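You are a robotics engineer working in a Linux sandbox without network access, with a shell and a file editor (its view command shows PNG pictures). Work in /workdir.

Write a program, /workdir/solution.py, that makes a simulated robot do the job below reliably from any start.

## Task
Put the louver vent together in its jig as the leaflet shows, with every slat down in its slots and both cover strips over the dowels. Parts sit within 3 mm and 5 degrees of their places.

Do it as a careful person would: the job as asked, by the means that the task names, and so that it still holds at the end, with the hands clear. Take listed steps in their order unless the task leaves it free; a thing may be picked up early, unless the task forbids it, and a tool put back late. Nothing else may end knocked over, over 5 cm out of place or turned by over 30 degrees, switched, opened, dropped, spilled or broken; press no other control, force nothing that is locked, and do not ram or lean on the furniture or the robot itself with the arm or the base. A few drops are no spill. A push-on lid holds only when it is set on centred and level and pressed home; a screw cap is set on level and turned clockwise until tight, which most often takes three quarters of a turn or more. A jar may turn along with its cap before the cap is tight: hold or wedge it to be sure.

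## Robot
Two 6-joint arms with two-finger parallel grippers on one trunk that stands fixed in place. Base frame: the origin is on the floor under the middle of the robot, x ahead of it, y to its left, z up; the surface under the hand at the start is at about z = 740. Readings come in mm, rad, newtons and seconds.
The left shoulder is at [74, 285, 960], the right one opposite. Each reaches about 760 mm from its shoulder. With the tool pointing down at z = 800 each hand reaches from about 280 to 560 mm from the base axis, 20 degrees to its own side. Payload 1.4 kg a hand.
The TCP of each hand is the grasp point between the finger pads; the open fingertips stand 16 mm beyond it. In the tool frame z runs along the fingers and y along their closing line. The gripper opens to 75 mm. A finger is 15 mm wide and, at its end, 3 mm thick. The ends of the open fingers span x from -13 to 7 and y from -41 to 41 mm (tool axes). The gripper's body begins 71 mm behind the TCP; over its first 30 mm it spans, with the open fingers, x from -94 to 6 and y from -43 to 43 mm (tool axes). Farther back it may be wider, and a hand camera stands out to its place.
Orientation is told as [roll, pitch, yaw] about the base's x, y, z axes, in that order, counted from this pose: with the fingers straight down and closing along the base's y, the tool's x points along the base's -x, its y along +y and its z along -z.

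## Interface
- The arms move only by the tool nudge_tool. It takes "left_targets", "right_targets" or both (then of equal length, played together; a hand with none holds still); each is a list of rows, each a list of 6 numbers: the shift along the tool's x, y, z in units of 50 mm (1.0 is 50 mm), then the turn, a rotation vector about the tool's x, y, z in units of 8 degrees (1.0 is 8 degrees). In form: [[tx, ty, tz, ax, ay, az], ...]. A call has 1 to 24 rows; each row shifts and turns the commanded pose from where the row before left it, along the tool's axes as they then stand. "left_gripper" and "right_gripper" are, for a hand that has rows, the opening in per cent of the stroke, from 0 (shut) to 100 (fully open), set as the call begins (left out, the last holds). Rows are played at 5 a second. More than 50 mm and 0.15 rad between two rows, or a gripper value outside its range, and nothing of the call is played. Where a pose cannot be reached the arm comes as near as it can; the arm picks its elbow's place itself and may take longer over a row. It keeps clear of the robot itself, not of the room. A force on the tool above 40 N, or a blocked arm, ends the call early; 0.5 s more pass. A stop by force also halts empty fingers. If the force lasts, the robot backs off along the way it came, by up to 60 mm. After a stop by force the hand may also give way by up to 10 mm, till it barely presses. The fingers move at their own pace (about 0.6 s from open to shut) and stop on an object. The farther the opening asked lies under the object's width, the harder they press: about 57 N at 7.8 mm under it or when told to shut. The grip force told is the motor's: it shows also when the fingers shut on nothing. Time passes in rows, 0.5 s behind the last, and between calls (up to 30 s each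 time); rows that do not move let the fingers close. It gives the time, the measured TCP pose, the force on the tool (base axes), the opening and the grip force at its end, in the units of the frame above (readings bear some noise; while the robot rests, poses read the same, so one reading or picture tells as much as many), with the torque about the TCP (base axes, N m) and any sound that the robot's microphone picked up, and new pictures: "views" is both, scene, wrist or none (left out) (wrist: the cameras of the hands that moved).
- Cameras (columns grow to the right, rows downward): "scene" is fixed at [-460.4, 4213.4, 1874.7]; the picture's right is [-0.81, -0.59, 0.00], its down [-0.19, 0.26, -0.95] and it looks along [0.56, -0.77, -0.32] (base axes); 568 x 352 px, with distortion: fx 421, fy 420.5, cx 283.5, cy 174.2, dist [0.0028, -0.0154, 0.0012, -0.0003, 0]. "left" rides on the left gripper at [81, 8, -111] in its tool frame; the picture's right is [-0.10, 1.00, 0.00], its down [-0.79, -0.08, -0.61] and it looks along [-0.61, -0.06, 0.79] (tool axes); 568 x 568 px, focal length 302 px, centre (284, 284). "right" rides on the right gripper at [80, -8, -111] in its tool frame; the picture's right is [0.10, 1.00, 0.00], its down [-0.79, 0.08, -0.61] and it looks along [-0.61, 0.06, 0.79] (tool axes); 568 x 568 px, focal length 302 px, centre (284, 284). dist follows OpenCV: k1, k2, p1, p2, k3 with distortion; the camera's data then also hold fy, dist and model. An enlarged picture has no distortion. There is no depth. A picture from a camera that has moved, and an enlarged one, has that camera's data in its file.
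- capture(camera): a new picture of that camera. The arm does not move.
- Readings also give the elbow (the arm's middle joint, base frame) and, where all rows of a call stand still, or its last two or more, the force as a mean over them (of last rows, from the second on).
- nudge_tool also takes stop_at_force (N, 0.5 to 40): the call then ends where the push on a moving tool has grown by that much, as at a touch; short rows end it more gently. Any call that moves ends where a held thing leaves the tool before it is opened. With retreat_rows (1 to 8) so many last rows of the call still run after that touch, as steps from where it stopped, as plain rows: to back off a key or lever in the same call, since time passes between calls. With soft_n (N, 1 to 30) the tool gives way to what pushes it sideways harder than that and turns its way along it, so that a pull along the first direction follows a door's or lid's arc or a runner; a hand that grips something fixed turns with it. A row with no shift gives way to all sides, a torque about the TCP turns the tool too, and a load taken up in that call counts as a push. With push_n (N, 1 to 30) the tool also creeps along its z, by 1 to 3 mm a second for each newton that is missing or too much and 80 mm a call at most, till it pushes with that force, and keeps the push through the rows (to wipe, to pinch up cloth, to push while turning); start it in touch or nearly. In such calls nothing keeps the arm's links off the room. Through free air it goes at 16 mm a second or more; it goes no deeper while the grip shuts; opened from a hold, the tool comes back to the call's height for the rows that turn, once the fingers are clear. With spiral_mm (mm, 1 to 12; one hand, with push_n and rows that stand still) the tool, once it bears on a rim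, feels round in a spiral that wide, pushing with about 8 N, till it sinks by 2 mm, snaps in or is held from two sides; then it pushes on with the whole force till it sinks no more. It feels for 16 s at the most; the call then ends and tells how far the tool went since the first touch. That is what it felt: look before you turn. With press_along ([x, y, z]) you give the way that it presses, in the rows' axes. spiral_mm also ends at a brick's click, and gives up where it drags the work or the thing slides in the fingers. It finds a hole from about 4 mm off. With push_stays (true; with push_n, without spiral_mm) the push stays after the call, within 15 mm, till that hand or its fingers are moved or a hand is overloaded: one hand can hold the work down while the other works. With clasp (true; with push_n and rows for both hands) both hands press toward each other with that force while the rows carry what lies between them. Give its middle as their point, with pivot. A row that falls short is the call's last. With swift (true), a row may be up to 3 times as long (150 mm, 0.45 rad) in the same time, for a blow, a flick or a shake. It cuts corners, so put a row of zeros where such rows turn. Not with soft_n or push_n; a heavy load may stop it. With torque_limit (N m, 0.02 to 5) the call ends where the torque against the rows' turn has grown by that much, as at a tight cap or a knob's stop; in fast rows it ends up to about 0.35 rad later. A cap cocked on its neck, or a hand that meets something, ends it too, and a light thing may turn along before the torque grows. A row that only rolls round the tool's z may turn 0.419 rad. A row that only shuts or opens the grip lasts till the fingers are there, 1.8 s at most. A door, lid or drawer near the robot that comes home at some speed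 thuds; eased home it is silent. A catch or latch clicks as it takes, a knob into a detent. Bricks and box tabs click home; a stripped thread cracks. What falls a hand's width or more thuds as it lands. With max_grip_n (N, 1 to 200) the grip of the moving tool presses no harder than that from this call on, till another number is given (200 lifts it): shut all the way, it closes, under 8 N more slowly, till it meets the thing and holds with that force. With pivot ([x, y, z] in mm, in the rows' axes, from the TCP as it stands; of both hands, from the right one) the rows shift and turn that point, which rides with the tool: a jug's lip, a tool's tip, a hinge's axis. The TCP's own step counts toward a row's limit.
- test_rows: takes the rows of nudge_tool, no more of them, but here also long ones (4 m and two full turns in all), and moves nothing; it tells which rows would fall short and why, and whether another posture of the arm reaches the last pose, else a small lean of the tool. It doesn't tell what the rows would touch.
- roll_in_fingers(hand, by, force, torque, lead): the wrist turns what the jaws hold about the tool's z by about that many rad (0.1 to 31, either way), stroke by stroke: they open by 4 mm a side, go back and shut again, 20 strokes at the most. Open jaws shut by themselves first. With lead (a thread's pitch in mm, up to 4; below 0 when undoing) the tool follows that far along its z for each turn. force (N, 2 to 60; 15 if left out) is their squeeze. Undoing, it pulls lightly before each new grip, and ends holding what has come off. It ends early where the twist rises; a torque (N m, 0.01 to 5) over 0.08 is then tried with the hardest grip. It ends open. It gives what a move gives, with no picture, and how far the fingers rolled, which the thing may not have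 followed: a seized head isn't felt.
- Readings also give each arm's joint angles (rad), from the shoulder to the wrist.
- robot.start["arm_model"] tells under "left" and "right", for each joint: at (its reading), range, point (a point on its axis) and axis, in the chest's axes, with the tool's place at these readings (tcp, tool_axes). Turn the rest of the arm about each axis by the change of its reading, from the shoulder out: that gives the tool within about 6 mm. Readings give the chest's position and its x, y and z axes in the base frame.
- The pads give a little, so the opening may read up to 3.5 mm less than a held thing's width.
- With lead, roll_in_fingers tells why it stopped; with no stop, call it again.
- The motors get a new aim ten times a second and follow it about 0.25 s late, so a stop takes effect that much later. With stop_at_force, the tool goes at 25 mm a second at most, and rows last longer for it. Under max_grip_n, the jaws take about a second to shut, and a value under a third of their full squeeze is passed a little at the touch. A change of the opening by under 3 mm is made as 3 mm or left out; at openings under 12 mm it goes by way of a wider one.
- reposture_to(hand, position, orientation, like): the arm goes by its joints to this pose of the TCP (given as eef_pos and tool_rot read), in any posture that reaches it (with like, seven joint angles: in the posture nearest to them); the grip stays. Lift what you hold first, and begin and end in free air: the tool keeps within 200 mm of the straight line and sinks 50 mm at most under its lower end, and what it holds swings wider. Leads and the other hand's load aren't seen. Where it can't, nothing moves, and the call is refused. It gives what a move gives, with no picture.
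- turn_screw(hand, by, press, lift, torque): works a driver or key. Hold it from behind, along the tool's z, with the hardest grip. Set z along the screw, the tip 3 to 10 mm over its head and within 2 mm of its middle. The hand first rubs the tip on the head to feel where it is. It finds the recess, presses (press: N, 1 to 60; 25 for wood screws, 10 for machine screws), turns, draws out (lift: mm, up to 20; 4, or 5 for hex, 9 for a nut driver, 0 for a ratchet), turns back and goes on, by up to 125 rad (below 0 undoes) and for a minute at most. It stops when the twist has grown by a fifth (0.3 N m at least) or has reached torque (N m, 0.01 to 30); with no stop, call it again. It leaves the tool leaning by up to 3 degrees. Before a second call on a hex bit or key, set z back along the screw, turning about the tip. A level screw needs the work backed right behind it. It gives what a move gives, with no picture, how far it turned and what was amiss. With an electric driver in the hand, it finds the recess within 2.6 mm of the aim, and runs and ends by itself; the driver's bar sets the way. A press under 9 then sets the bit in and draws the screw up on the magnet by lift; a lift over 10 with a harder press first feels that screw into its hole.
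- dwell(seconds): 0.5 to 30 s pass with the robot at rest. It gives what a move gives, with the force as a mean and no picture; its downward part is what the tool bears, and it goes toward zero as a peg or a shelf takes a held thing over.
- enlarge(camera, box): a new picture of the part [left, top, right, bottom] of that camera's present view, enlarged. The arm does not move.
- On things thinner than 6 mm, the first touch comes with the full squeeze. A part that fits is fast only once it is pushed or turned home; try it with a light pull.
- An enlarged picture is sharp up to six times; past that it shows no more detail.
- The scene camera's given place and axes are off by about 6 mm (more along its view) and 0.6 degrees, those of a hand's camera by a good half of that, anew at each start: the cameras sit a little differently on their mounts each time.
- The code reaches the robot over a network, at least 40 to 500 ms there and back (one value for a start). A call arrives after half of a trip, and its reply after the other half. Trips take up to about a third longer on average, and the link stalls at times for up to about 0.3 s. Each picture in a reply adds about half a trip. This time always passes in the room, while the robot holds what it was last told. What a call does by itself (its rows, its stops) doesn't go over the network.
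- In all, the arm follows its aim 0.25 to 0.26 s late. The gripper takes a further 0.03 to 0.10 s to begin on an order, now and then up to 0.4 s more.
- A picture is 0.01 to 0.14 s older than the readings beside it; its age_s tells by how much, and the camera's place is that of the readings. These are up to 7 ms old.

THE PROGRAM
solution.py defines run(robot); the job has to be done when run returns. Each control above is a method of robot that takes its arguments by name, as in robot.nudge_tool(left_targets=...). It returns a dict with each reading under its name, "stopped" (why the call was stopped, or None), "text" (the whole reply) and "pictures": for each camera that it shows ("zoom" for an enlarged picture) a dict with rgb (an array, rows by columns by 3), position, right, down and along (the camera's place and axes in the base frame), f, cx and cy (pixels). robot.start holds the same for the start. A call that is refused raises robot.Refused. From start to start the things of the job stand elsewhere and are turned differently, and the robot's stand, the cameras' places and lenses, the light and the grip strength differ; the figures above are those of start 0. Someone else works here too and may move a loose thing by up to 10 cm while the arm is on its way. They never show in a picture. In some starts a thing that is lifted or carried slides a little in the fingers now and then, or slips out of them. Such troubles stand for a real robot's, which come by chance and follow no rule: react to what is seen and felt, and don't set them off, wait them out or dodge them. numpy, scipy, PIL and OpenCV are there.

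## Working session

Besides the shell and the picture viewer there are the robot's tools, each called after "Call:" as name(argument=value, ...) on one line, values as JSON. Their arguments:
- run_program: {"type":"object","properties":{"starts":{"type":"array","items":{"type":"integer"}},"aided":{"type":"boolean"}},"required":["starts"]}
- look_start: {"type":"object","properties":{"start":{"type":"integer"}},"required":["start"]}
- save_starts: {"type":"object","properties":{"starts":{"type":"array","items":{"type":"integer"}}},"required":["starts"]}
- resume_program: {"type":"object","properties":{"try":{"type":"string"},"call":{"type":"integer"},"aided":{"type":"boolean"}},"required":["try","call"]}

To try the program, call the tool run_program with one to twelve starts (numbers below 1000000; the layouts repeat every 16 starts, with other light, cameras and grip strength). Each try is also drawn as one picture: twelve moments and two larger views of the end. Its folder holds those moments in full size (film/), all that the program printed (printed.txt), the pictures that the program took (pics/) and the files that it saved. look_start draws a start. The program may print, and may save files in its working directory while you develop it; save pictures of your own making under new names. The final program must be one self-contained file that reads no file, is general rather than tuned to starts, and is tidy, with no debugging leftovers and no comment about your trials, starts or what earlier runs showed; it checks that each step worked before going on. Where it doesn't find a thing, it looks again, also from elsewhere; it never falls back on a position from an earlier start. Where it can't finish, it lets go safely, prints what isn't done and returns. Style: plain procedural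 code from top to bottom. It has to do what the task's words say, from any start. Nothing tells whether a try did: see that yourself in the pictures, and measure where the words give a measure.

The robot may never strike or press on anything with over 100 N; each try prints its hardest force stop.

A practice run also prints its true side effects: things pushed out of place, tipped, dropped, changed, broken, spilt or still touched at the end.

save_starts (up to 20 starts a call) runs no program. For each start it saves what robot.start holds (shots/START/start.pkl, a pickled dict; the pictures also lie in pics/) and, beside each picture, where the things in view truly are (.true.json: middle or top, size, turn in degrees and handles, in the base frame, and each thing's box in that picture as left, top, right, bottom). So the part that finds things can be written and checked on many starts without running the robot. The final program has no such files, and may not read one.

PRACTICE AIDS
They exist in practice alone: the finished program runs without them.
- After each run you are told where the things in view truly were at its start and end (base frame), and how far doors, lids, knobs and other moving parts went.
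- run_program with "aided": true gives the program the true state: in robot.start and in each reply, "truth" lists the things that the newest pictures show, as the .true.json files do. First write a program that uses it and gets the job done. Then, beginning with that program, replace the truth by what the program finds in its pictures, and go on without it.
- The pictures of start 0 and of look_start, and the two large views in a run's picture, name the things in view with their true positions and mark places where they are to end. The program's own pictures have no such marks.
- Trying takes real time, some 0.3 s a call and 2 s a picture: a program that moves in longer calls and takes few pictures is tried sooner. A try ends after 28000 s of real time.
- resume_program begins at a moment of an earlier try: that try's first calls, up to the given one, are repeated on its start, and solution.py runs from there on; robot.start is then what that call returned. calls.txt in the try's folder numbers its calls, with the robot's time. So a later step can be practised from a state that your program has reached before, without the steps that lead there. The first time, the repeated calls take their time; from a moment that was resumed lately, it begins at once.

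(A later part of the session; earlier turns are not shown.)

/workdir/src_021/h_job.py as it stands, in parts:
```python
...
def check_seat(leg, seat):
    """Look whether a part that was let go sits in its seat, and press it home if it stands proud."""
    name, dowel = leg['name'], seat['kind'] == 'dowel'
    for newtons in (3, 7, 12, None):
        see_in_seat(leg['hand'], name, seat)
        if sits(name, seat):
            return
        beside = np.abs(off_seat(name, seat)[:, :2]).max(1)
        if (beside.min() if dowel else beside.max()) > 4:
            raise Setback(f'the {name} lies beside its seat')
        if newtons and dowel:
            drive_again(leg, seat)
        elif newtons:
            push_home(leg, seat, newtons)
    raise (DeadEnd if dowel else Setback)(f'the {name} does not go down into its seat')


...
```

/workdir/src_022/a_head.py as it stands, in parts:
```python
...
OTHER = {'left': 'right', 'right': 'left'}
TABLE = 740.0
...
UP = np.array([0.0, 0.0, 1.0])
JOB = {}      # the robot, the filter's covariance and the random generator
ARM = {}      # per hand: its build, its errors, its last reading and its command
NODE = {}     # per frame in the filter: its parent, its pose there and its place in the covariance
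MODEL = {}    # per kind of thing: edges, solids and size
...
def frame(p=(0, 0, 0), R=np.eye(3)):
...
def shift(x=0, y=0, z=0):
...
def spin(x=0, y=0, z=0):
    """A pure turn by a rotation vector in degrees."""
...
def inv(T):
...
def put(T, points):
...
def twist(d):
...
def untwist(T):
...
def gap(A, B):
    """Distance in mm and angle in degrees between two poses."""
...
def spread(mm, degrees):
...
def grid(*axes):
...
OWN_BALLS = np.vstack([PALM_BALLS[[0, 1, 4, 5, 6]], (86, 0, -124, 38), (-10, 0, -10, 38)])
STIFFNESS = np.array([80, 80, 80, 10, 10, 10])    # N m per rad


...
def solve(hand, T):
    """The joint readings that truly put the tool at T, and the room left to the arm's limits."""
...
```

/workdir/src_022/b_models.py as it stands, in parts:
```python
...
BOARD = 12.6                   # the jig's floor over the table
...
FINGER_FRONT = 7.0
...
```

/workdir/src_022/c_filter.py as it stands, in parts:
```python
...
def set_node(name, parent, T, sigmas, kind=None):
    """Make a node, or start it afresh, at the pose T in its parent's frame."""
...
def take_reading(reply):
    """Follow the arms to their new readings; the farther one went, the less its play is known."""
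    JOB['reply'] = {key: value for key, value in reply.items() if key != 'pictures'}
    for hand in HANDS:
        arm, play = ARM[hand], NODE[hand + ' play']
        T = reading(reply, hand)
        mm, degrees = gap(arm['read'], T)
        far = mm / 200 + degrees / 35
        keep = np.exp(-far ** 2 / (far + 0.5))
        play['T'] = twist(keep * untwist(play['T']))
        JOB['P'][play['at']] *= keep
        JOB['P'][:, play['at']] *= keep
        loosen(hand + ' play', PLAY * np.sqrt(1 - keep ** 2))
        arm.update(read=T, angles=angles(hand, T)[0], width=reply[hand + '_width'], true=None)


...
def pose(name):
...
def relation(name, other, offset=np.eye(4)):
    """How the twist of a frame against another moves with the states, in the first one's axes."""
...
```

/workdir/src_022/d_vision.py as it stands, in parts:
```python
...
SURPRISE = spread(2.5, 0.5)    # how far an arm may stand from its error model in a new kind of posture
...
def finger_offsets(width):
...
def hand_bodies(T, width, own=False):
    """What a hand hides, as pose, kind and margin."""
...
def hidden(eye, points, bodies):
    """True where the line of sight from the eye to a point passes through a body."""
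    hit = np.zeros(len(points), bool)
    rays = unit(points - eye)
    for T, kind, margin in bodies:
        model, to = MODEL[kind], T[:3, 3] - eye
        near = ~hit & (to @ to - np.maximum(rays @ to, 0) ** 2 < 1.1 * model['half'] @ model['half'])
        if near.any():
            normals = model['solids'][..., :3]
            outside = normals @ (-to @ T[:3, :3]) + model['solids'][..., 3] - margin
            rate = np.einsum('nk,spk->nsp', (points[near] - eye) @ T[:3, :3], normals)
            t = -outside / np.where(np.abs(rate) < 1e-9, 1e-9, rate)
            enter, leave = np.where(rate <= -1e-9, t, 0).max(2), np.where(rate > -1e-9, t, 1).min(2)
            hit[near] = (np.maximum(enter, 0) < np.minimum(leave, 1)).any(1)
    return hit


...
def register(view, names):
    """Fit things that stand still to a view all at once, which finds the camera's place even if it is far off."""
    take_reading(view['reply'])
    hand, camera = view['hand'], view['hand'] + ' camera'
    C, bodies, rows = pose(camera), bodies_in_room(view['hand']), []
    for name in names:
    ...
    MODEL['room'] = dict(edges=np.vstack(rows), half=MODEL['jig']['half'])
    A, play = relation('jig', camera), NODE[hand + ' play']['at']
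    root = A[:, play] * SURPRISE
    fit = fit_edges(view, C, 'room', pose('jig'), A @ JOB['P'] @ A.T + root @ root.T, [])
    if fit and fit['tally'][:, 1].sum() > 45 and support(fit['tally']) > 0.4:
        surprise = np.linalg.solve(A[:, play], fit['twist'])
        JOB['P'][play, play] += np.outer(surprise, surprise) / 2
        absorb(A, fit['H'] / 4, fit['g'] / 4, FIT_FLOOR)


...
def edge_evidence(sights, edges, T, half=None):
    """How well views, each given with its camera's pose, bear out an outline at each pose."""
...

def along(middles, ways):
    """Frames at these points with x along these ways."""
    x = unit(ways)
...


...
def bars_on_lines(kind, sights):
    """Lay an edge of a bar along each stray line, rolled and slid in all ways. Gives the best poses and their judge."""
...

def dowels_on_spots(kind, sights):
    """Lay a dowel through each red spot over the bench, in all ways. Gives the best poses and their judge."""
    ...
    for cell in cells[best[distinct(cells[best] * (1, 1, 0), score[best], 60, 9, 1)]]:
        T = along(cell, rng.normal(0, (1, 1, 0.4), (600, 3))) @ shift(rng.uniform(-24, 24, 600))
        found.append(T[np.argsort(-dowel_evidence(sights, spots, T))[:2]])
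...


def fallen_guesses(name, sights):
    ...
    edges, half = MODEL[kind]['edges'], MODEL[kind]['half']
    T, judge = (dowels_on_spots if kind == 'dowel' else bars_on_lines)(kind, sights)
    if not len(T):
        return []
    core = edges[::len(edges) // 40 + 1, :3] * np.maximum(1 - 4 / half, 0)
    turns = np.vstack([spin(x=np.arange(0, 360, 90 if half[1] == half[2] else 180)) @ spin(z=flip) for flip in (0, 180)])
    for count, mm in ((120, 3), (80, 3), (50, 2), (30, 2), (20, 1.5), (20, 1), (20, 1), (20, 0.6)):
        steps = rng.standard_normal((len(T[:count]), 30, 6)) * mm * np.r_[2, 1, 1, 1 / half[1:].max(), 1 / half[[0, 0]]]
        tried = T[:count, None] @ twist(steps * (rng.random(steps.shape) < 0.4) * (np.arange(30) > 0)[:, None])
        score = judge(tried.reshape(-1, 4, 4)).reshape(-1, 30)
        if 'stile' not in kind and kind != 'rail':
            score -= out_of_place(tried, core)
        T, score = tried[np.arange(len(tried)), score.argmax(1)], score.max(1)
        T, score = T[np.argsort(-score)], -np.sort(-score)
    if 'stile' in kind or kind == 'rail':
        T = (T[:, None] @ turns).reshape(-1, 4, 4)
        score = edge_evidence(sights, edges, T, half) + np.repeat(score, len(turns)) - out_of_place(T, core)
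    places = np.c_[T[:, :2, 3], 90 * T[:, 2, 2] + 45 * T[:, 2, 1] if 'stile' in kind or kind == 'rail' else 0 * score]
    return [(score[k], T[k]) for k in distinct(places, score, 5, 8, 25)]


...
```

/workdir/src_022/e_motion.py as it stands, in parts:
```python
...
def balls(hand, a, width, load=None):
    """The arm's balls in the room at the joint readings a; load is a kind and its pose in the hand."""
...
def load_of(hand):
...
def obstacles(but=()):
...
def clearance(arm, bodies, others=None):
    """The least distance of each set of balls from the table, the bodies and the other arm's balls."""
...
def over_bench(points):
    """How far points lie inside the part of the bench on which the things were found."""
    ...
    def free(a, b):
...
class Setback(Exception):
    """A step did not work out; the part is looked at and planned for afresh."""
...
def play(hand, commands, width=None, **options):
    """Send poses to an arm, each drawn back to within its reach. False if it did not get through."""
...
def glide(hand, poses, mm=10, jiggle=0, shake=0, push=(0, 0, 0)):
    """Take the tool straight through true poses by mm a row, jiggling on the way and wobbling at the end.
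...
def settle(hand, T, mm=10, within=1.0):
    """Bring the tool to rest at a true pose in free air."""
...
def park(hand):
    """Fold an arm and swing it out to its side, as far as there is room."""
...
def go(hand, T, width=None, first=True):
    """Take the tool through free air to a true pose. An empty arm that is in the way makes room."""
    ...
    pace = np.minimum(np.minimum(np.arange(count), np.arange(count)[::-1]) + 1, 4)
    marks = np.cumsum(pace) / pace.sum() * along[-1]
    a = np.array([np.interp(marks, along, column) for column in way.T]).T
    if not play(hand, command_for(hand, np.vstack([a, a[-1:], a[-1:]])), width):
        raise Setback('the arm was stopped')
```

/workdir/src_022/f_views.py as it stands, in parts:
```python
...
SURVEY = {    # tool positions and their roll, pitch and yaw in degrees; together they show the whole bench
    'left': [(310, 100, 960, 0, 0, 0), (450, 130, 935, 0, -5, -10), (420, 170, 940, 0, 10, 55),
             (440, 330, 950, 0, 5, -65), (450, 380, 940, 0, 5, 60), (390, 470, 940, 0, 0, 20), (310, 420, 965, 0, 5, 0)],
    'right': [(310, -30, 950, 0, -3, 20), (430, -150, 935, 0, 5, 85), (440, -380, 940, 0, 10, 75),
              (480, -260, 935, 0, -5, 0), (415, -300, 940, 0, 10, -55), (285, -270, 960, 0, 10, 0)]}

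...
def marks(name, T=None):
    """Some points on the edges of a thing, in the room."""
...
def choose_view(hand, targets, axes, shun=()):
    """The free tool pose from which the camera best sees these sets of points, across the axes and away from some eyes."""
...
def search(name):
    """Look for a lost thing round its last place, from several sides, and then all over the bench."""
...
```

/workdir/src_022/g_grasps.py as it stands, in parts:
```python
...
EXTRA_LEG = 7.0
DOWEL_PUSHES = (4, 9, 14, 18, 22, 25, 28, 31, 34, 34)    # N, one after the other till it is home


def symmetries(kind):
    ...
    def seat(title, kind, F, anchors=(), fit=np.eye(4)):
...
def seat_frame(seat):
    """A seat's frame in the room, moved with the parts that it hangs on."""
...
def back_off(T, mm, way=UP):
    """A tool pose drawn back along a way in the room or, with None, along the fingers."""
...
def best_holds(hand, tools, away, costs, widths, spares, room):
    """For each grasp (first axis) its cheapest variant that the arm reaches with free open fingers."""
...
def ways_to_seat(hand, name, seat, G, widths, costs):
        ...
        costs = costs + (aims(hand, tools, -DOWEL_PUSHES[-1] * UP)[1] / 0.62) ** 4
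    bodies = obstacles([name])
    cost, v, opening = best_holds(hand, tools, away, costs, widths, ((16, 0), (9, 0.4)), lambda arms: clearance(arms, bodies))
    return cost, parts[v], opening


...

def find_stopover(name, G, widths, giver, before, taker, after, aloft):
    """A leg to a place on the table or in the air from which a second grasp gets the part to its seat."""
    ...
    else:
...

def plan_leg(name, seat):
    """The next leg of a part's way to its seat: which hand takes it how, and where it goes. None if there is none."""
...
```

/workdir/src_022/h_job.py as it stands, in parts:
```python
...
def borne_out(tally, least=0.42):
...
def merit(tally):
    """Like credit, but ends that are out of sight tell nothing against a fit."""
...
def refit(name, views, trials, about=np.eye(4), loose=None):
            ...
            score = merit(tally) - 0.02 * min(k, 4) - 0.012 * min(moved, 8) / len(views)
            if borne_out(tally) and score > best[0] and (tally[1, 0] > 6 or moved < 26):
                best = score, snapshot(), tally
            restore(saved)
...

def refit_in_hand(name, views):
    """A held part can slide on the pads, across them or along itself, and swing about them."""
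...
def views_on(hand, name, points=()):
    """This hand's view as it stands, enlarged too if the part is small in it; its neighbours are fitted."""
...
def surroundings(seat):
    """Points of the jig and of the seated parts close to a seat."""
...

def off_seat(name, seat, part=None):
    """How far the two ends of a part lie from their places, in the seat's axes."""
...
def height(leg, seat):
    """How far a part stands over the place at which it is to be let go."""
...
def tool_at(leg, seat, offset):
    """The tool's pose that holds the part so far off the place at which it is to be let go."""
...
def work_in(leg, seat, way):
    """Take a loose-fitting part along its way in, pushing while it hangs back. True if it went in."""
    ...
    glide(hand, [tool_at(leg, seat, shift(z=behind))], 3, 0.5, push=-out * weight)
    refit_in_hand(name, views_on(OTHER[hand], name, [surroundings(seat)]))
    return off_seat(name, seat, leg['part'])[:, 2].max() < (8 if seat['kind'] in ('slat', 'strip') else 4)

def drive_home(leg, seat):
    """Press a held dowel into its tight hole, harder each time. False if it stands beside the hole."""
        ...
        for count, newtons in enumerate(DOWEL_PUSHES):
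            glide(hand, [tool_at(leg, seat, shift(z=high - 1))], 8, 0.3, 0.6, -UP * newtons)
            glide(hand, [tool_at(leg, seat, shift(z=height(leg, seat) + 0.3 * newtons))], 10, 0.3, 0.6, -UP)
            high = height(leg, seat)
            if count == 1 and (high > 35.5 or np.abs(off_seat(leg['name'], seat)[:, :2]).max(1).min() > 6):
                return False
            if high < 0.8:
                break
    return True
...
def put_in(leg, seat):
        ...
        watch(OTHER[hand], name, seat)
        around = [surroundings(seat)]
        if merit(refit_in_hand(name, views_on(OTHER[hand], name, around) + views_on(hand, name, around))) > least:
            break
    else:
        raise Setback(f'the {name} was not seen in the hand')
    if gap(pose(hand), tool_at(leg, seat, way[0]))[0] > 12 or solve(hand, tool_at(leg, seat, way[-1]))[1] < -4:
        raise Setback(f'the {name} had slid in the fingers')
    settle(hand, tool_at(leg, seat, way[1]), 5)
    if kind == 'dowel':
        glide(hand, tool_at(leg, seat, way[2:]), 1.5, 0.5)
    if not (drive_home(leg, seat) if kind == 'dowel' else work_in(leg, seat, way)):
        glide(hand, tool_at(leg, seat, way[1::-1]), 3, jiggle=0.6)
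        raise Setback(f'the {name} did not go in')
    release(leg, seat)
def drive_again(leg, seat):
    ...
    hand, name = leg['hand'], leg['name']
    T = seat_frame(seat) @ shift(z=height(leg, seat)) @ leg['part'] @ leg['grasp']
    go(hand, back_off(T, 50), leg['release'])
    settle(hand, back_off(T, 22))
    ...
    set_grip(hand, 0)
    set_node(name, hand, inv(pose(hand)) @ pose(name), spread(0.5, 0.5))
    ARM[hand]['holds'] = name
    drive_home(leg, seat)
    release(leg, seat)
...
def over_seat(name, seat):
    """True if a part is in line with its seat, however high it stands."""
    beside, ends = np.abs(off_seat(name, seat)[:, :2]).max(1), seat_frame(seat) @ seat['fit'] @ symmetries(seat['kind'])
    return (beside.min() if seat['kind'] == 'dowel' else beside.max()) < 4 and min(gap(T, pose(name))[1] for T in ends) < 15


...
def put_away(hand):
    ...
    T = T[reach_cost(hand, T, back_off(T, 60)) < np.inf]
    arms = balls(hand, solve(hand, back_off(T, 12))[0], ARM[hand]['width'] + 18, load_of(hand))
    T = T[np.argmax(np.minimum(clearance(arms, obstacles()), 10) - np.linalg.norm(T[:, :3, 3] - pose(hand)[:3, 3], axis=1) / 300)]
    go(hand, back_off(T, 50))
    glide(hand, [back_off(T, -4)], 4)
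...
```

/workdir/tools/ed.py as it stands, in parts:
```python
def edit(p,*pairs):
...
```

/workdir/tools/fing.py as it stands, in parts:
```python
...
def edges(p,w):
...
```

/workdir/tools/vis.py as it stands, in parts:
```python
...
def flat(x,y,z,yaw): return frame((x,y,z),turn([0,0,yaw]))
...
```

```bash
cd /workdir; awk -F'[][]' '$2>=708 && $2<=745' runs/022_start220/trace.txt | cut -c1-170; echo; awk -F'[][]' '$2>=808 && $2<=845' runs/022_start223/trace.txt | cut -c1-170; echo;  awk -F'[][]' '$2>=40 && $2<=66' runs/022_start210/trace.txt | cut -c1-170
```

```text
[709]   refit slat 2 True v [156, 158] moved [ 0.   0.  -1.5  1.5 -0.1 -0. ] tally [32, 33, 0, 0] [27, 38, 0, 0]
[709]   off [ 0.   0.1 -1.7  0.   0.  -1.4] F 
[709] SEAT 15 slat 8 from the left t=2217 cpu=71
[710] LEG slat 1 right cost 5.4 tip [10.7  0.   6. ] z [0.0, 0.0, -1.0] open 26 askew 0 lift 26.0 rel 15
[713]   refit slat 1 True v [159] moved [-0.  0. -0.  0.  0. -0.] tally [31, 46, 2, 2]
[718]   refit slat 1 True v [161] moved [ 0. -0. -0. -0.  0. -0.] tally [23, 32, 13, 16]
[720]   TEXT right hand out of reach, approached as far as the arm can: row 6 (row 6: joint 6 at its end (1 is at the shoulder); short by 3.0 mm and 0.105 rad)
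[720] SETBACK in glide : the arm was stopped
[721] LEG slat 1 right cost 5.7 tip [10.7  0.   6. ] z [0.0, 0.0, -1.0] open 26 askew 0 lift 26.0 rel 15
[726]   refit slat 1 True v [163] moved [ 0. -0.  0. -0. -0. -0.] tally [42, 46, 2, 2]
[731]   refit slat 1 True v [165] moved [-0.  0.  0.  0. -0.  0.] tally [31, 32, 4, 4]
[735]   settle r 4 [ 0.2 -0.3  0.1  0.1  0.1  0.2]
[737]   grip r 0 -> 5.0 50.1N
[740] LEG slat 1 right cost 4.9 tip [10.7  0.   6. ] z [0.0, 0.0, -1.0] lift 26.0 rel 14
[743]   settle r 1 [ 2.9 -0.5  0.3  0.3  0.2  0.2]

[808]   refit slat 2 True v [179] moved [-0.1  0.   0.2  0.2 -0.2 -0. ] tally [25, 32, 0, 0]
[808]   off [-0.6 -0.4  0.6 -0.6 -0.6  0.6] F [0.7, 0.5, 0.6]
[809]   grip r 21 -> 20.7 0.1N
[816]   refit slat 2 True v [181, 183] moved [ 0.   0.2 -1.3  1.7 -0.1  0. ] tally [27, 33, 0, 0] [24, 37, 0, 0]
[816]   off [ 0.   0.2 -1.5  0.   0.2 -1.2] F 
[816] SEAT 15 slat 8 from the left t=2832 cpu=79
[817] LEG slat 1 right cost 6.9 tip [10.7  0.   7.7] z [-0.21, 0.0, -0.98] open 26 askew 0 lift 26.0 rel 15
[821]   refit slat 1 True v [185] moved [ 0. -0. -0.  0.  0. -0.] tally [42, 56, 4, 4]
[824]   TEXT right hand out of reach, approached as far as the arm can: row 4 (row 4: the arm would meet the robot's body; short by 3.0 mm and 0.0 rad)
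[824] SETBACK in glide : the arm was stopped
[825] LEG slat 1 right cost 7.6 tip [10.7  0.   6. ] z [0.0, 0.0, -1.0] open 26 askew 8 lift 26.0 rel 15
[830]   refit slat 1 True v [186] moved [ 0.  0. -0.  0.  0. -0.] tally [24, 45, 3, 3]
[835]   refit slat 1 True v [188] moved [-0.  0.  0.  0. -0.  0.] tally [42, 58, 4, 6]
[841]   grip r 0 -> 5.1 53.7N
[844] LEG slat 1 right cost 4.9 tip [10.7  0.   6. ] z [0.0, 0.0, -1.0] lift 26.0 rel 14

[41]   find ['comb'] True [('comb', [402.0, -210.0, 750.0], 91)] v 3 15
[41]   find ['near stile', 'far stile'] True [('near stile', [510.0, 298.0, 759.0], 175)] v 3 15
[41]   find ['far stile'] True [('far stile', [435.0, 392.0, 759.0], 3)] v 3 15
[41]   find ['strip 1'] True [('strip 1', [476.0, 601.0, 746.0], 8)] v 3 15
[41]   find ['strip 2'] True [('strip 2', [447.0, 466.0, 746.0], 2)] v 3 15
[41]   find ['rail 1'] True [('rail 1', [552.0, -236.0, 759.0], 91)] v 3 15
[41]   find ['rail 2'] True [('rail 2', [629.0, -279.0, 759.0], 89)] v 3 15
[41]   find ['block'] True [('block', [379.0, -408.0, 751.0], -180)] v 3 15
[41]   find ['leaflet'] True [('leaflet', [823.0, 74.0, 873.0], 96)] v 3 15
[42] SEAT 0 far stile t=108 cpu=15
[43] LEG far stile left cost 0.9 tip [-22.9   0.   -0.2] z [0.41, 0.0, -0.91] open 58 askew 0 lift 0.0 rel 54
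[47]   refit far stile True v [17] moved [ 0.3 -0.2 -0.1 -0.  -0.   0.1] tally [90, 108, 0, 0]
[50]   refit far stile True v [18] moved [-0.1 -0.1 -0.1 -0.1  0.1 -0.1] tally [176, 208, 29, 38]
[52]   settle l 1 [ 0.9 -0.7 -0.3  0.   0.3  0. ]
[54]   grip l 0 -> 0.0 39.1N
[55]   grip l 58 -> 57.6 0.2N
[56] SETBACK in take : the fingers missed the far stile
[57]   search ['far stile']
[64]   find ['far stile'] False [] v 19 20
```

```bash
cd /workdir; python3 - <<'E'
exec(open('/workdir/tools/ed.py').read())
edit('src/h_job.py',
("""            if borne_out(tally) and score > best[0] and (tally[1, 0] > 6 or moved < 26):
""","""            shown = (tally[0, 0] > 9 or moved < 5) and (tally[1, 0] > 6 or moved < 26)    # a long move needs more proof
            if borne_out(tally) and shown and score > best[0]:
"""),
("""    refit_in_hand(name, views_on(OTHER[hand], name, [surroundings(seat)]))
    return""","""    refit_in_hand(name, both_views(hand, name, seat))
    return"""),
("""def off_seat(name, seat, part=None):""","""def both_views(hand, name, seat):
    \"\"\"What the two hands see of a part at its seat, the watching hand first.\"\"\"
    return views_on(OTHER[hand], name, [surroundings(seat)]) + views_on(hand, name, [surroundings(seat)])


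def off_seat(name, seat, part=None):"""),
("""        around = [surroundings(seat)]
        if merit(refit_in_hand(name, views_on(OTHER[hand], name, around) + views_on(hand, name, around))) > least:
""","""        if merit(refit_in_hand(name, both_views(hand, name, seat))) > least:
"""),
("""    if gap(pose(hand), tool_at(leg, seat, way[0]))[0] > 12 or solve(hand, tool_at(leg, seat, way[-1]))[1] < -4:
        raise Setback(f'the {name} had slid in the fingers')
    settle(hand, tool_at(leg, seat, way[1]), 5)
    if kind == 'dowel':
        glide(hand, tool_at(leg, seat, way[2:]), 1.5, 0.5)
    if not (drive_home(leg, seat) if kind == 'dowel' else work_in(leg, seat, way)):
        glide(hand, tool_at(leg, seat, way[1::-1]), 3, jiggle=0.6)
""","""    tools = tool_at(leg, seat, way)
    if gap(pose(hand), tools[0])[0] > 12 or solve(hand, tools[-1])[1] < -4:
        raise Setback(f'the {name} had slid in the fingers')
    settle(hand, tools[1], 5)
    if kind == 'dowel':
        glide(hand, tools[2:], 1.5, 0.5)
    if not (drive_home(leg, seat) if kind == 'dowel' else work_in(leg, seat, way)):
        glide(hand, tools[1::-1], 3, jiggle=0.6)
"""),
("""            glide(hand, [tool_at(leg, seat, shift(z=high - 1))], 8, 0.3, 0.6, -UP * newtons)
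            glide(hand, [tool_at(leg, seat, shift(z=height(leg, seat) + 0.3 * newtons))], 10, 0.3, 0.6, -UP)
""","""            glide(hand, [tool_at(leg, seat, shift(z=high - 1 - GIVE * newtons))], 8, 0.3, 0.6, -UP * newtons)
            eased = height(leg, seat) + GIVE * max(JOB['reply'][hand + '_wrist_force'][2], 0) + 0.5
            glide(hand, [tool_at(leg, seat, shift(z=eased))], 10, 0.3, 0.6, -UP)
"""),
("""            if high < 0.8:
""","""            if high < 0.8 and newtons > 15:
"""),
("""    T = seat_frame(seat) @ shift(z=height(leg, seat)) @ leg['part'] @ leg['grasp']
    go(hand""","""    part = seat_frame(seat) @ shift(z=height(leg, seat)) @ leg['part']
    T = part @ leg['grasp']
    park(OTHER[hand])
    go(hand"""),
("""    set_node(name, hand, inv(pose(hand)) @ pose(name), spread(0.5, 0.5))
    ARM[hand]['holds'] = name
""","""    set_node(name, hand, inv(pose(hand)) @ part, spread(0.5, 0.5))
    ARM[hand]['holds'] = name
"""),
)
edit('src/g_grasps.py',
("""DOWEL_PUSHES = (4, 9, 14, 18, 22, 25, 28, 31, 34, 34)    # N, one after the other till it is home
""","""DOWEL_PUSHES = (4, 9, 14, 18, 22, 25, 28, 30, 32, 33, 33, 33)    # N, one after the other till it is home
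GIVE = 0.25    # mm per N by which the hand gives way unread
"""))
E
grep -n "count == 1" -B8 -A6 src/h_job.py; python3 - <<'E'
import re,glob
# heights after the second push, for the check that the dowel has entered
for f in sorted(glob.glob('/workdir/runs/02[0-2]*/trace.txt')):
    T=open(f).read().split('\n');seat=None;rows={}
    for l in T:
        if 'SEAT' in l: seat=l.split('SEAT')[1].split()[0]
        m=re.search(r'off \[(.*?)\] F \[(.*)\]',l)
        if m and seat in('4','5','6','7'): rows.setdefault(seat,[]).append((float(m.group(1).split()[2]),float(m.group(2).split(',')[2])))
    print(f[14:27],[[r[k] for k in (3,4)] for r in rows.values() if len(r)>4])
E
```

```text
232-    """Press a held dowel into its tight hole, harder each time. False if it stands beside the hole."""
233-    hand, high = leg['hand'], height(leg, seat)
234-    with contextlib.suppress(Setback):
235-        for count, newtons in enumerate(DOWEL_PUSHES):
236-            glide(hand, [tool_at(leg, seat, shift(z=high - 1 - GIVE * newtons))], 8, 0.3, 0.6, -UP * newtons)
237-            eased = height(leg, seat) + GIVE * max(JOB['reply'][hand + '_wrist_force'][2], 0) + 0.5
238-            glide(hand, [tool_at(leg, seat, shift(z=eased))], 10, 0.3, 0.6, -UP)
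239-            high = height(leg, seat)
240:            if count == 1 and (high > 35.5 or np.abs(off_seat(leg['name'], seat)[:, :2]).max(1).min() > 6):
241-                return False
242-            if high < 0.8 and newtons > 15:
243-                break
244-    return True
245-
246-
020_start100/ [[(29.1, 7.6), (31.7, 1.9)], [(31.3, 6.5), (32.3, 1.2)], [(29.8, 7.9), (31.7, 0.5)], [(30.1, 8.4), (31.4, -0.1)]]
020_start101/ []
020_start102/ [[(30.7, 7.5), (32.2, 1.4)], [(32.4, 6.4), (33.4, 0.4)], [(28.9, 8.2), (30.7, 0.8)], [(30.3, 7.1), (31.1, 0.3)]]
020_start103/ [[(29.8, 7.8), (31.0, 0.4)], [(32.0, 7.1), (33.4, 0.6)], [(30.2, 7.3), (31.9, 0.1)], [(31.0, 6.9), (32.4, -0.1)]]
020_start104/ [[(30.0, 7.7), (31.3, -0.4)], [(29.4, 6.6), (31.3, 0.3)], [(30.9, 7.9), (32.0, 1.3)], [(31.7, 8.6), (32.4, -0.8)]]
020_start105/ [[(28.0, 6.3), (30.1, 1.0)], [(30.3, 7.8), (32.2, 0.6)], [(30.5, 7.8), (31.8, 0.0)], [(30.2, 7.2), (31.3, -0.7)]]
020_start96/t [[(28.4, 7.9), (30.5, 0.9)], [(30.6, 7.5), (31.3, -0.5)], [(29.0, 7.6), (31.4, 2.1)], [(30.3, 8.2), (31.6, 0.0)]]
020_start98/t [[(29.1, 6.8), (31.7, 2.0)], [(31.8, 7.3), (33.2, -0.3)], [(29.3, 6.9), (31.2, 1.4)], [(31.2, 6.8), (32.3, 0.0)]]
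021_start100/ [[(26.7, 27.0), (32.0, 18.2)], [(31.6, 7.2), (32.1, 0.0)], [(30.6, 7.9), (32.7, 1.1)]]
021_start106/ []
021_start107/ [[(29.0, 6.8), (30.7, 0.0)], [(28.5, 7.2), (30.9, -0.3)]]
021_start108/ [[(30.0, 7.3), (31.4, -0.1)], [(33.5, 5.8), (35.4, 0.0)], [(30.3, 8.6), (32.1, -0.1)], [(32.7, 6.0), (33.9, -0.1)]]
021_start109/ [[(27.5, 8.1), (30.0, 0.1)], [(29.8, 5.4), (30.9, -0.1)], [(27.9, 8.2), (30.5, 1.1)], [(31.2, 7.4), (32.7, 0.1)]]
021_start111/ [[(29.4, 8.3), (30.8, 0.8)], [(31.5, 8.1), (32.5, -1.1)], [(28.8, 7.8), (30.6, 0.5)], [(31.2, 7.3), (32.2, 0.2)]]
021_start97/t [[(30.2, 6.9), (31.1, 0.0)], [(30.0, 8.0), (31.9, 0.7)], [(28.9, 7.6), (30.8, 0.0)], [(31.9, 6.3), (32.6, -0.1)]]
021_start99/t [[(30.6, 7.5), (32.0, 1.1)], [(30.8, 6.5), (31.3, 0.0)], [(29.3, 7.3), (31.5, 1.5)], [(31.0, 8.9), (32.2, 0.4)]]
022_start208/ [[(30.8, 6.6), (32.4, 0.6)], [(30.2, 7.3), (31.8, -0.1)], [(29.9, 8.1), (31.9, -0.2)], [(30.0, 7.7), (31.4, 0.6)]]
022_start210/ [[(30.8, 7.6), (32.9, 0.8)], [(31.8, 7.1), (33.5, -2.0)], [(28.7, 7.7), (30.7, 1.2)], [(31.4, 6.3), (32.5, -0.9)]]
022_start211/ [[(30.8, 7.6), (31.7, 0.4)], [(32.3, 8.2), (32.8, 0.1)], [(28.0, 7.2), (30.7, 1.0)], [(31.2, 6.0), (32.0, -0.2)]]
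022_start212/ [[(28.7, 7.3), (31.3, 0.8)], [(30.6, 8.0), (31.4, 0.0)], [(28.8, 6.8), (30.8, 1.3)], [(30.3, 7.9), (31.3, 0.3)]]
022_start214/ [[(31.0, 8.1), (32.2, 0.6)], [(30.5, 7.1), (30.9, -0.3)], [(30.4, 8.1), (31.9, -0.5)], [(31.2, 7.3), (32.4, 0.6)]]
022_start215/ [[(31.3, 6.1), (32.9, 1.1)], [(32.2, 7.8), (32.6, -0.7)], [(29.5, 7.9), (31.3, 1.3)], [(31.1, 7.0), (32.2, -0.9)]]
022_start217/ [[(27.5, 8.4), (29.9, 0.6)], [(29.5, 6.5), (31.1, -0.2)], [(29.8, 8.4), (31.5, 0.4)], [(32.9, 7.3), (33.3, 0.1)]]
022_start218/ [[(26.6, 7.3), (29.4, 0.3)], [(31.7, 6.7), (33.2, 0.0)], [(29.6, 6.8), (32.3, 0.0)], [(30.0, 7.0), (31.2, 0.4)]]
022_start219/ [[(29.4, 6.6), (30.9, -0.1)], [(28.7, 7.9), (30.7, 0.8)], [(30.6, 8.9), (31.4, 1.4)], [(30.8, 6.7), (31.4, 0.8)]]
022_start220/ [[(30.7, 6.9), (32.3, -0.1)], [(32.2, 7.0), (33.5, -0.5)], [(29.1, 7.3), (30.2, -0.1)], [(31.3, 6.4), (32.7, 1.0)]]
022_start221/ [[(26.8, 7.8), (29.2, 1.3)], [(30.0, 6.7), (30.9, -0.4)], [(29.1, 6.7), (33.1, 1.0)], [(30.0, 7.5), (32.2, 0.5)]]
022_start223/ [[(29.7, 7.4), (31.0, -1.0)], [(32.7, 6.4), (33.8, 0.5)], [(30.1, 7.6), (31.9, 0.4)], [(30.6, 7.0), (31.7, 0.4)]]
```

```bash
cd /workdir; cat src/*.py > /tmp/all.py; for f in src/*.py; do awk -v f=$f 'length>120{print f":"NR": "$0}' $f; done; python3 - <<'E'
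import ast,re
s=open('/tmp/all.py').read();t=ast.parse(s)
names=[n.name for n in t.body if isinstance(n,(ast.FunctionDef,ast.ClassDef))]+[x.id for n in t.body if isinstance(n,ast.Assign) for x in n.targets if isinstance(x,ast.Name)]
print('unused',[n for n in names if len(re.findall(r'\b'+n+r'\b',s))<2])
for f in ast.walk(t):
    if isinstance(f,ast.FunctionDef):
        st={n.id for n in ast.walk(f) if isinstance(n,ast.Name) and isinstance(n.ctx,ast.Store)}|{a.arg for a in f.args.args}
        ld={n.id for n in ast.walk(f) if isinstance(n,ast.Name) and isinstance(n.ctx,ast.Load)}
        if st-ld-{'_'}: print(f.name,'unused',st-ld-{'_'})
        if st&set(names): print(f.name,'shadows',st&set(names))
E
```

```text
src/a_head.py:194:     trunk, wrist = (np.linalg.norm(np.maximum(p[..., ::2] - (137, 866), 0), axis=-1) for p in (centres, points[..., 3:5, :]))
src/d_vision.py:39:     bodies += [(np.eye(4), 'beam', 3), (np.eye(4), 'mast', 0)] + hand_bodies(pose(OTHER[hand]), ARM[OTHER[hand]]['width'])
src/d_vision.py:108:     slope = np.where(to_red[:, None], 2 * (slope[..., 0] - slope[..., 1]) * to_red[:, None], np.sqrt((slope ** 2).mean(2)))
src/d_vision.py:169:     ends = (np.abs(J[:, 0]) > 0.5 * np.linalg.norm(J[:, :3], axis=1)) & (np.abs(edges[:, 0]) > 0.75 * MODEL[kind]['half'][0])
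src/d_vision.py:204:     both = [MODEL[kind]['edges'] + np.r_[T[:3, 3], 0, 0, 0, 0] for kind, T in finger_offsets(ARM[hand]['width']).items()]
src/d_vision.py:220:         rows.append(np.c_[put(T, edges[:, :3]), edges[:, 3:6] @ T[:3, :3].T, edges[:, 6] * min(0.6, 70 / (len(edges) + 1))])
src/d_vision.py:327:     view['segments'] = ends[(np.linalg.norm(ends[:, 0] - ends[:, 1], axis=1) > 20) & (free[middle[:, 1], middle[:, 0]] > 0)]
src/d_vision.py:494:             own, likely = edge_evidence([(view, C)], samples, T[:1])[0], (length < longest) & (over_bench((a + b) / 2) > -150)
src/d_vision.py:514:         roll, side, slide = grid(np.arange(0, 360, 12), (1, -1)[:1 + int(half[1] != half[2])], np.arange(-spare, spare, 5))
src/d_vision.py:544:     turns = np.vstack([spin(x=np.arange(0, 360, 90 if half[1] == half[2] else 180)) @ spin(z=flip) for flip in (0, 180)])
src/e_motion.py:15:         rows += [(x, side * (width / 2 + r), z, r) for x in np.linspace(back + r, FINGER_FRONT - r, 4) for side in (-1, 1)]
src/e_motion.py:62:         near = np.flatnonzero((np.abs(flat[:, :3] - others[:, :3].mean(0)) < np.ptp(others[:, :3], axis=0) + 160).all(1))
src/f_views.py:7:              (440, 330, 950, 0, 5, -65), (450, 380, 940, 0, 5, 60), (390, 470, 940, 0, 0, 20), (310, 420, 965, 0, 5, 0)],
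src/f_views.py:36:     """The free tool pose from which the camera best sees these sets of points, across the axes and away from some eyes."""
src/g_grasps.py:48:         seats[title] = dict(title=title, kind=kind, frame=shift(z=BOARD) @ F, fit=fit, anchors=anchors, name=None, leg=None)
src/g_grasps.py:55:         seat(side + ' rail', 'rail', shift(0, Y, 19) @ spin(z=180 * (Y < 0)), [(d + ' stile', X, Y, 30) for d, X in depths])
src/g_grasps.py:85:     roll = np.array({'dowel': [0], 'rail': [0, -3, -6]}.get(kind, [0, -3, 3, -6, 6, -9, 9] + [-12, 12] * (kind == 'strip')))
src/g_grasps.py:167:     cost, v, opening = best_holds(hand, tools, away, costs, widths, ((16, 0), (9, 0.4)), lambda arms: clearance(arms, bodies))
src/g_grasps.py:215:         G, widths, costs = np.vstack([G, [inv(NODE[name]['T'])]]), np.r_[widths, ARM[holder]['width']], np.r_[costs, np.inf]
src/g_grasps.py:227:             if least < min(leg['cost'] for leg in legs) and (giver != taker if aloft else kind not in ('slat', 'dowel')):
src/h_job.py:69:             trials += [(frame(along * 28 * step), trials[2][1]), (spin(y=22 * step), spread((8, 0.3, 8), (1.5, 10, 0.2)))]
src/h_job.py:182:     near = np.flatnonzero((np.abs(local) < MODEL[seat['kind']]['half'] + 25).all(1) & (points[:, 2] > TABLE + BOARD + 5))
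src/h_job.py:255:     post = choose_view(hand, [marks(name), surroundings(seat)], [pose(name)[:3, 0], seat_frame(seat)[:3, 2]], JOB['eyes'])
src/h_job.py:319:     return (beside.min() if seat['kind'] == 'dowel' else beside.max()) < 4 and min(gap(T, pose(name))[1] for T in ends) < 15
src/h_job.py:392:     T = T[np.argmax(np.minimum(clearance(arms, obstacles()), 10) - np.linalg.norm(T[:, :3, 3] - pose(hand)[:3, 3], axis=1) / 300)]
unused ['run']
bar shadows {'along'}
jig_shape shadows {'height'}
take_reading shadows {'play'}
hidden shadows {'leave'}
edge_peaks shadows {'height', 'along'}
register shadows {'play'}
on_level shadows {'height'}
level_pose shadows {'height'}
places_by_edges shadows {'height'}
places_of_block shadows {'height'}
level_guesses shadows {'height'}
vacant shadows {'height'}
dowels_on_spots unused {'kind'}
postures_between shadows {'along'}
find_path shadows {'height'}
go shadows {'marks', 'along'}
find_stopover shadows {'height', 'take'}
refit_in_hand shadows {'along'}
push_home shadows {'along'}
```

```bash
cd /workdir; cp -r src src_023a; python3 - <<'E'
exec(open('/workdir/tools/ed.py').read())
import re
edit('src/a_head.py',
("""    trunk, wrist = (np.linalg.norm(np.maximum(p[..., ::2] - (137, 866), 0), axis=-1) for p in (centres, points[..., 3:5, :]))
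""","""    trunk, wrist = (np.linalg.norm(np.maximum(p[..., ::2] - TRUNK_EDGE, 0), axis=-1)
                    for p in (centres, points[..., 3:5, :]))
"""),
("""STIFFNESS = np.array([80, 80, 80, 10, 10, 10])    # N m per rad
""","""TRUNK_EDGE = (137, 866)                           # x and z of the trunk's upper front edge
STIFFNESS = np.array([80, 80, 80, 10, 10, 10])    # N m per rad
"""))
edit('src/c_filter.py',
("""        arm, play = ARM[hand], NODE[hand + ' play']
""","""        arm, node = ARM[hand], NODE[hand + ' play']
"""),
("""        play['T'] = twist(keep * untwist(play['T']))
        JOB['P'][play['at']] *= keep
        JOB['P'][:, play['at']] *= keep
""","""        node['T'] = twist(keep * untwist(node['T']))
        JOB['P'][node['at']] *= keep
        JOB['P'][:, node['at']] *= keep
"""))
edit('src/d_vision.py',
("""    bodies += [(np.eye(4), 'beam', 3), (np.eye(4), 'mast', 0)] + hand_bodies(pose(OTHER[hand]), ARM[OTHER[hand]]['width'])
""","""    bodies += [(np.eye(4), 'beam', 3), (np.eye(4), 'mast', 0)]
    bodies += hand_bodies(pose(OTHER[hand]), ARM[OTHER[hand]]['width'])
"""),
("""            enter, leave = np.where(rate <= -1e-9, t, 0).max(2), np.where(rate > -1e-9, t, 1).min(2)
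            hit[near] = (np.maximum(enter, 0) < np.minimum(leave, 1)).any(1)
""","""            first, last = np.where(rate <= -1e-9, t, 0).max(2), np.where(rate > -1e-9, t, 1).min(2)
            hit[near] = (np.maximum(first, 0) < np.minimum(last, 1)).any(1)
"""),
("""    slope = np.where(to_red[:, None], 2 * (slope[..., 0] - slope[..., 1]) * to_red[:, None], np.sqrt((slope ** 2).mean(2)))
""","""    redder = 2 * (slope[..., 0] - slope[..., 1]) * to_red[:, None]
    slope = np.where(to_red[:, None], redder, np.sqrt((slope ** 2).mean(2)))
"""),
("""    ends = (np.abs(J[:, 0]) > 0.5 * np.linalg.norm(J[:, :3], axis=1)) & (np.abs(edges[:, 0]) > 0.75 * MODEL[kind]['half'][0])
""","""    crosswise = np.abs(J[:, 0]) > 0.5 * np.linalg.norm(J[:, :3], axis=1)
    ends = crosswise & (np.abs(edges[:, 0]) > 0.75 * MODEL[kind]['half'][0])
"""),
("""    both = [MODEL[kind]['edges'] + np.r_[T[:3, 3], 0, 0, 0, 0] for kind, T in finger_offsets(ARM[hand]['width']).items()]
""","""    offsets = finger_offsets(ARM[hand]['width'])
    both = [MODEL[kind]['edges'] + np.r_[T[:3, 3], 0, 0, 0, 0] for kind, T in offsets.items()]
"""),
("""        rows.append(np.c_[put(T, edges[:, :3]), edges[:, 3:6] @ T[:3, :3].T, edges[:, 6] * min(0.6, 70 / (len(edges) + 1))])
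""","""        weight = min(0.6, 70 / (len(edges) + 1))
        rows.append(np.c_[put(T, edges[:, :3]), edges[:, 3:6] @ T[:3, :3].T, edges[:, 6] * weight])
"""),
("""    A, play = relation('jig', camera), NODE[hand + ' play']['at']
    root = A[:, play] * SURPRISE
""","""    A, at = relation('jig', camera), NODE[hand + ' play']['at']
    root = A[:, at] * SURPRISE
"""),
("""        surprise = np.linalg.solve(A[:, play], fit['twist'])
        JOB['P'][play, play] += np.outer(surprise, surprise) / 2
""","""        surprise = np.linalg.solve(A[:, at], fit['twist'])
        JOB['P'][at, at] += np.outer(surprise, surprise) / 2
"""),
("""    view['segments'] = ends[(np.linalg.norm(ends[:, 0] - ends[:, 1], axis=1) > 20) & (free[middle[:, 1], middle[:, 0]] > 0)]
""","""    long = np.linalg.norm(ends[:, 0] - ends[:, 1], axis=1) > 20
    view['segments'] = ends[long & (free[middle[:, 1], middle[:, 0]] > 0)]
"""),
("""            own, likely = edge_evidence([(view, C)], samples, T[:1])[0], (length < longest) & (over_bench((a + b) / 2) > -150)
""","""            own = edge_evidence([(view, C)], samples, T[:1])[0]
            likely = (length < longest) & (over_bench((a + b) / 2) > -150)
"""),
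("""        roll, side, slide = grid(np.arange(0, 360, 12), (1, -1)[:1 + int(half[1] != half[2])], np.arange(-spare, spare, 5))
        T = along(""","""        sides = (1,) if half[1] == half[2] else (1, -1)
        roll, side, slide = grid(np.arange(0, 360, 12), sides, np.arange(-spare, spare, 5))
        T = frames_along("""),
("""def along(middles, ways):""","""def frames_along(middles, ways):"""),
("""        T = along(cell,""","""        T = frames_along(cell,"""),
("""def dowels_on_spots(kind, sights):""","""def dowels_on_spots(sights):"""),
("""    T, judge = (dowels_on_spots if kind == 'dowel' else bars_on_lines)(kind, sights)
""","""    T, judge = dowels_on_spots(sights) if kind == 'dowel' else bars_on_lines(kind, sights)
"""),
("""    turns = np.vstack([spin(x=np.arange(0, 360, 90 if half[1] == half[2] else 180)) @ spin(z=flip) for flip in (0, 180)])
""","""    shaped = 'stile' in kind or kind == 'rail'    # these look different on each of their sides
"""),
("""        if 'stile' not in kind and kind != 'rail':
""","""        if not shaped:
"""),
("""    if 'stile' in kind or kind == 'rail':
        T = (T[:, None]""","""    if shaped:
        turns = np.vstack([spin(x=np.arange(0, 360, 90)) @ spin(z=flip) for flip in (0, 180)])
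        T = (T[:, None]"""),
("""90 * T[:, 2, 2] + 45 * T[:, 2, 1] if 'stile' in kind or kind == 'rail' else 0 * score]""","""(90 * T[:, 2, 2] + 45 * T[:, 2, 1]) * shaped]"""),
)
edit('src/e_motion.py',
("""        rows += [(x, side * (width / 2 + r), z, r) for x in np.linspace(back + r, FINGER_FRONT - r, 4) for side in (-1, 1)]
""","""        for x in np.linspace(back + r, FINGER_FRONT - r, 4):
            rows += [(x, side * (width / 2 + r), z, r) for side in (-1, 1)]
"""),
("""        near = np.flatnonzero((np.abs(flat[:, :3] - others[:, :3].mean(0)) < np.ptp(others[:, :3], axis=0) + 160).all(1))
""","""        middle, extent = others[:, :3].mean(0), np.ptp(others[:, :3], axis=0)
        near = np.flatnonzero((np.abs(flat[:, :3] - middle) < extent + 160).all(1))
"""),
("""    marks = np.cumsum(pace) / pace.sum() * along[-1]
    a = np.array([np.interp(marks, along, column) for column in way.T]).T
""","""    stations = np.cumsum(pace) / pace.sum() * along[-1]
    a = np.array([np.interp(stations, along, column) for column in way.T]).T
"""))
edit('src/f_views.py',
("""    'left': [(310, 100, 960, 0, 0, 0), (450, 130, 935, 0, -5, -10), (420, 170, 940, 0, 10, 55),
             (440, 330, 950, 0, 5, -65), (450, 380, 940, 0, 5, 60), (390, 470, 940, 0, 0, 20), (310, 420, 965, 0, 5, 0)],
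""","""    'left': [(310, 100, 960, 0, 0, 0), (450, 130, 935, 0, -5, -10), (420, 170, 940, 0, 10, 55),
             (440, 330, 950, 0, 5, -65), (450, 380, 940, 0, 5, 60), (390, 470, 940, 0, 0, 20),
             (310, 420, 965, 0, 5, 0)],
"""),
('''    """The free tool pose from which the camera best sees these sets of points, across the axes and away from some eyes."""
''','''    """The free tool pose that best shows these sets of points, across the axes and away from the shunned places."""
'''))
edit('src/g_grasps.py',
("""        seats[title] = dict(title=title, kind=kind, frame=shift(z=BOARD) @ F, fit=fit, anchors=anchors, name=None, leg=None)
""","""        seats[title] = dict(title=title, kind=kind, frame=shift(z=BOARD) @ F, fit=fit, anchors=anchors,
                            name=None, leg=None)
"""),
("""        seat(side + ' rail', 'rail', shift(0, Y, 19) @ spin(z=180 * (Y < 0)), [(d + ' stile', X, Y, 30) for d, X in depths])
""","""        seat(side + ' rail', 'rail', shift(0, Y, 19) @ spin(z=180 * (Y < 0)),
             [(d + ' stile', X, Y, 30) for d, X in depths])
"""),
("""    roll = np.array({'dowel': [0], 'rail': [0, -3, -6]}.get(kind, [0, -3, 3, -6, 6, -9, 9] + [-12, 12] * (kind == 'strip')))
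    _, y, z = MODEL[kind]['half']
    lift = y * np.abs(np.sin(np.radians(roll))) + np.interp(np.abs(roll), (6, 9, 12), (0, 6.3, 8.5)) * (kind == 'strip')
    return shift(z=lift - z) @ spin(x=roll) @ shift(z=z), np.abs(roll) / 2.5 + (np.abs(roll) > 6) * (kind == 'strip')
""","""    strip, (_, y, z) = kind == 'strip', MODEL[kind]['half']
    roll = np.array({'dowel': [0], 'rail': [0, -3, -6]}.get(kind, [0, -3, 3, -6, 6, -9, 9] + [-12, 12] * strip))
    lift = y * np.abs(np.sin(np.radians(roll))) + np.interp(np.abs(roll), (6, 9, 12), (0, 6.3, 8.5)) * strip
    return shift(z=lift - z) @ spin(x=roll) @ shift(z=z), np.abs(roll) / 2.5 + (np.abs(roll) > 6) * strip
"""),
("""    bodies = obstacles([name])
    cost, v, opening = best_holds(hand, tools, away, costs, widths, ((16, 0), (9, 0.4)), lambda arms: clearance(arms, bodies))
""","""    bodies, spares = obstacles([name]), ((16, 0), (9, 0.4))
    cost, v, opening = best_holds(hand, tools, away, costs, widths, spares, lambda arms: clearance(arms, bodies))
"""),
("""        G, widths, costs = np.vstack([G, [inv(NODE[name]['T'])]]), np.r_[widths, ARM[holder]['width']], np.r_[costs, np.inf]
""","""        G = np.vstack([G, [inv(NODE[name]['T'])]])
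        widths, costs = np.r_[widths, ARM[holder]['width']], np.r_[costs, np.inf]
"""),
("""            if least < min(leg['cost'] for leg in legs) and (giver != taker if aloft else kind not in ('slat', 'dowel')):
""","""            possible = giver != taker if aloft else kind not in ('slat', 'dowel')
            if possible and least < min(leg['cost'] for leg in legs):
"""))
s=open('src/g_grasps.py').read();a=s.index('def find_stopover');b=s.index('def plan_leg');part=s[a:b]
part=re.sub(r'\bgive\b','gives',part);part=re.sub(r'\btake\b','takes',part)
part=part.replace("""        apart = np.linalg.norm(put(gives[k], rough[:, :3])[:, :, None] - put(takes[k], rough[:, :3])[:, None], axis=-1)
""","""        giving, taking = put(gives[k], rough[:, :3]), put(takes[k], rough[:, :3])
        apart = np.linalg.norm(giving[:, :, None] - taking[:, None], axis=-1)
""").replace("""        loaded = balls(giver, solve(giver, shift(z=16 * (not aloft)) @ gives[n])[0], widths[i[n]], (kind, inv(G[i[n]])))
""","""        hover = shift(z=16 * (not aloft)) @ gives[n]
        loaded = balls(giver, solve(giver, hover)[0], widths[i[n]], (kind, inv(G[i[n]])))
""")
open('src/g_grasps.py','w').write(s[:a]+part+s[b:])
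s=open('src/h_job.py').read();s=re.sub(r'\bheight\(leg','stands(leg',s).replace('stands(leg','height_over(leg');open('src/h_job.py','w').write(s)
edit('src/h_job.py',
("""            trials += [(frame(along * 28 * step), trials[2][1]), (spin(y=22 * step), spread((8, 0.3, 8), (1.5, 10, 0.2)))]
""","""            trials.append((frame(along * 28 * step), trials[2][1]))
            trials.append((spin(y=22 * step), spread((8, 0.3, 8), (1.5, 10, 0.2))))
"""),
("""    near = np.flatnonzero((np.abs(local) < MODEL[seat['kind']]['half'] + 25).all(1) & (points[:, 2] > TABLE + BOARD + 5))
""","""    close = (np.abs(local) < MODEL[seat['kind']]['half'] + 25).all(1)
    near = np.flatnonzero(close & (points[:, 2] > TABLE + BOARD + 5))
"""),
("""    post = choose_view(hand, [marks(name), surroundings(seat)], [pose(name)[:3, 0], seat_frame(seat)[:3, 2]], JOB['eyes'])
""","""    axes = [pose(name)[:3, 0], seat_frame(seat)[:3, 2]]
    post = choose_view(hand, [marks(name), surroundings(seat)], axes, JOB['eyes'])
"""),
("""    beside, ends = np.abs(off_seat(name, seat)[:, :2]).max(1), seat_frame(seat) @ seat['fit'] @ symmetries(seat['kind'])
    return (beside.min() if seat['kind'] == 'dowel' else beside.max()) < 4 and min(gap(T, pose(name))[1] for T in ends) < 15
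""","""    beside = np.abs(off_seat(name, seat)[:, :2]).max(1)
    turned = min(gap(T, pose(name))[1] for T in seat_frame(seat) @ seat['fit'] @ symmetries(seat['kind']))
    return (beside.min() if seat['kind'] == 'dowel' else beside.max()) < 4 and turned < 15
"""),
("""    arms = balls(hand, solve(hand, back_off(T, 12))[0], ARM[hand]['width'] + 18, load_of(hand))
    T = T[np.argmax(np.minimum(clearance(arms, obstacles()), 10) - np.linalg.norm(T[:, :3, 3] - pose(hand)[:3, 3], axis=1) / 300)]
""","""    if not len(T):
        raise Setback(f'there is no place to put the {name} down')
    arms = balls(hand, solve(hand, back_off(T, 12))[0], ARM[hand]['width'] + 18, load_of(hand))
    far = np.linalg.norm(T[:, :3, 3] - pose(hand)[:3, 3], axis=1)
    T = T[np.argmax(np.minimum(clearance(arms, obstacles()), 10) - far / 300)]
"""))
E
for f in src/*.py; do awk -v f=$f 'length>120{print f":"NR": "$0}' $f; done; tools/build.sh None "" "" tools/drops.py; grep -n "def fallen_guesses" -A28 src/d_vision.py
```

```text
2412 solution.py
544:def fallen_guesses(name, sights):
545-    """The poses, with their scores, at which a part that may lie anyhow fits all the views best."""
546-    rng, kind, sights = JOB['rng'], NODE[name]['kind'], [(blot_known(view, C), C) for view, C in sights]
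547-    edges, half = MODEL[kind]['edges'], MODEL[kind]['half']
548-    T, judge = dowels_on_spots(sights) if kind == 'dowel' else bars_on_lines(kind, sights)
549-    if not len(T):
550-        return []
551-    core = edges[::len(edges) // 40 + 1, :3] * np.maximum(1 - 4 / half, 0)
552-    shaped = 'stile' in kind or kind == 'rail'    # these look different on each of their sides
553-    for count, mm in ((120, 3), (80, 3), (50, 2), (30, 2), (20, 1.5), (20, 1), (20, 1), (20, 0.6)):
554-        steps = rng.standard_normal((len(T[:count]), 30, 6)) * mm * np.r_[2, 1, 1, 1 / half[1:].max(), 1 / half[[0, 0]]]
555-        tried = T[:count, None] @ twist(steps * (rng.random(steps.shape) < 0.4) * (np.arange(30) > 0)[:, None])
556-        score = judge(tried.reshape(-1, 4, 4)).reshape(-1, 30)
557-        if not shaped:
558-            score -= out_of_place(tried, core)
559-        T, score = tried[np.arange(len(tried)), score.argmax(1)], score.max(1)
560-        T, score = T[np.argsort(-score)], -np.sort(-score)
561-    if shaped:
562-        turns = np.vstack([spin(x=np.arange(0, 360, 90)) @ spin(z=flip) for flip in (0, 180)])
563-        T = (T[:, None] @ turns).reshape(-1, 4, 4)
564-        score = edge_evidence(sights, edges, T, half) + np.repeat(score, len(turns)) - out_of_place(T, core)
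565-    places = np.c_[T[:, :2, 3], (90 * T[:, 2, 2] + 45 * T[:, 2, 1]) * shaped]
566-    return [(score[k], T[k]) for k in distinct(places, score, 5, 8, 25)]
567-
568-
569-def out_of_place(T, core):
570-    """The cost of poses at which the points of a part's core stick in something or rest on nothing."""
571-    points = put(T, core)
572-    inside, afloat = -point_clearance(points, obstacles(['comb', 'block'])), point_clearance(points, obstacles()) - 9
```

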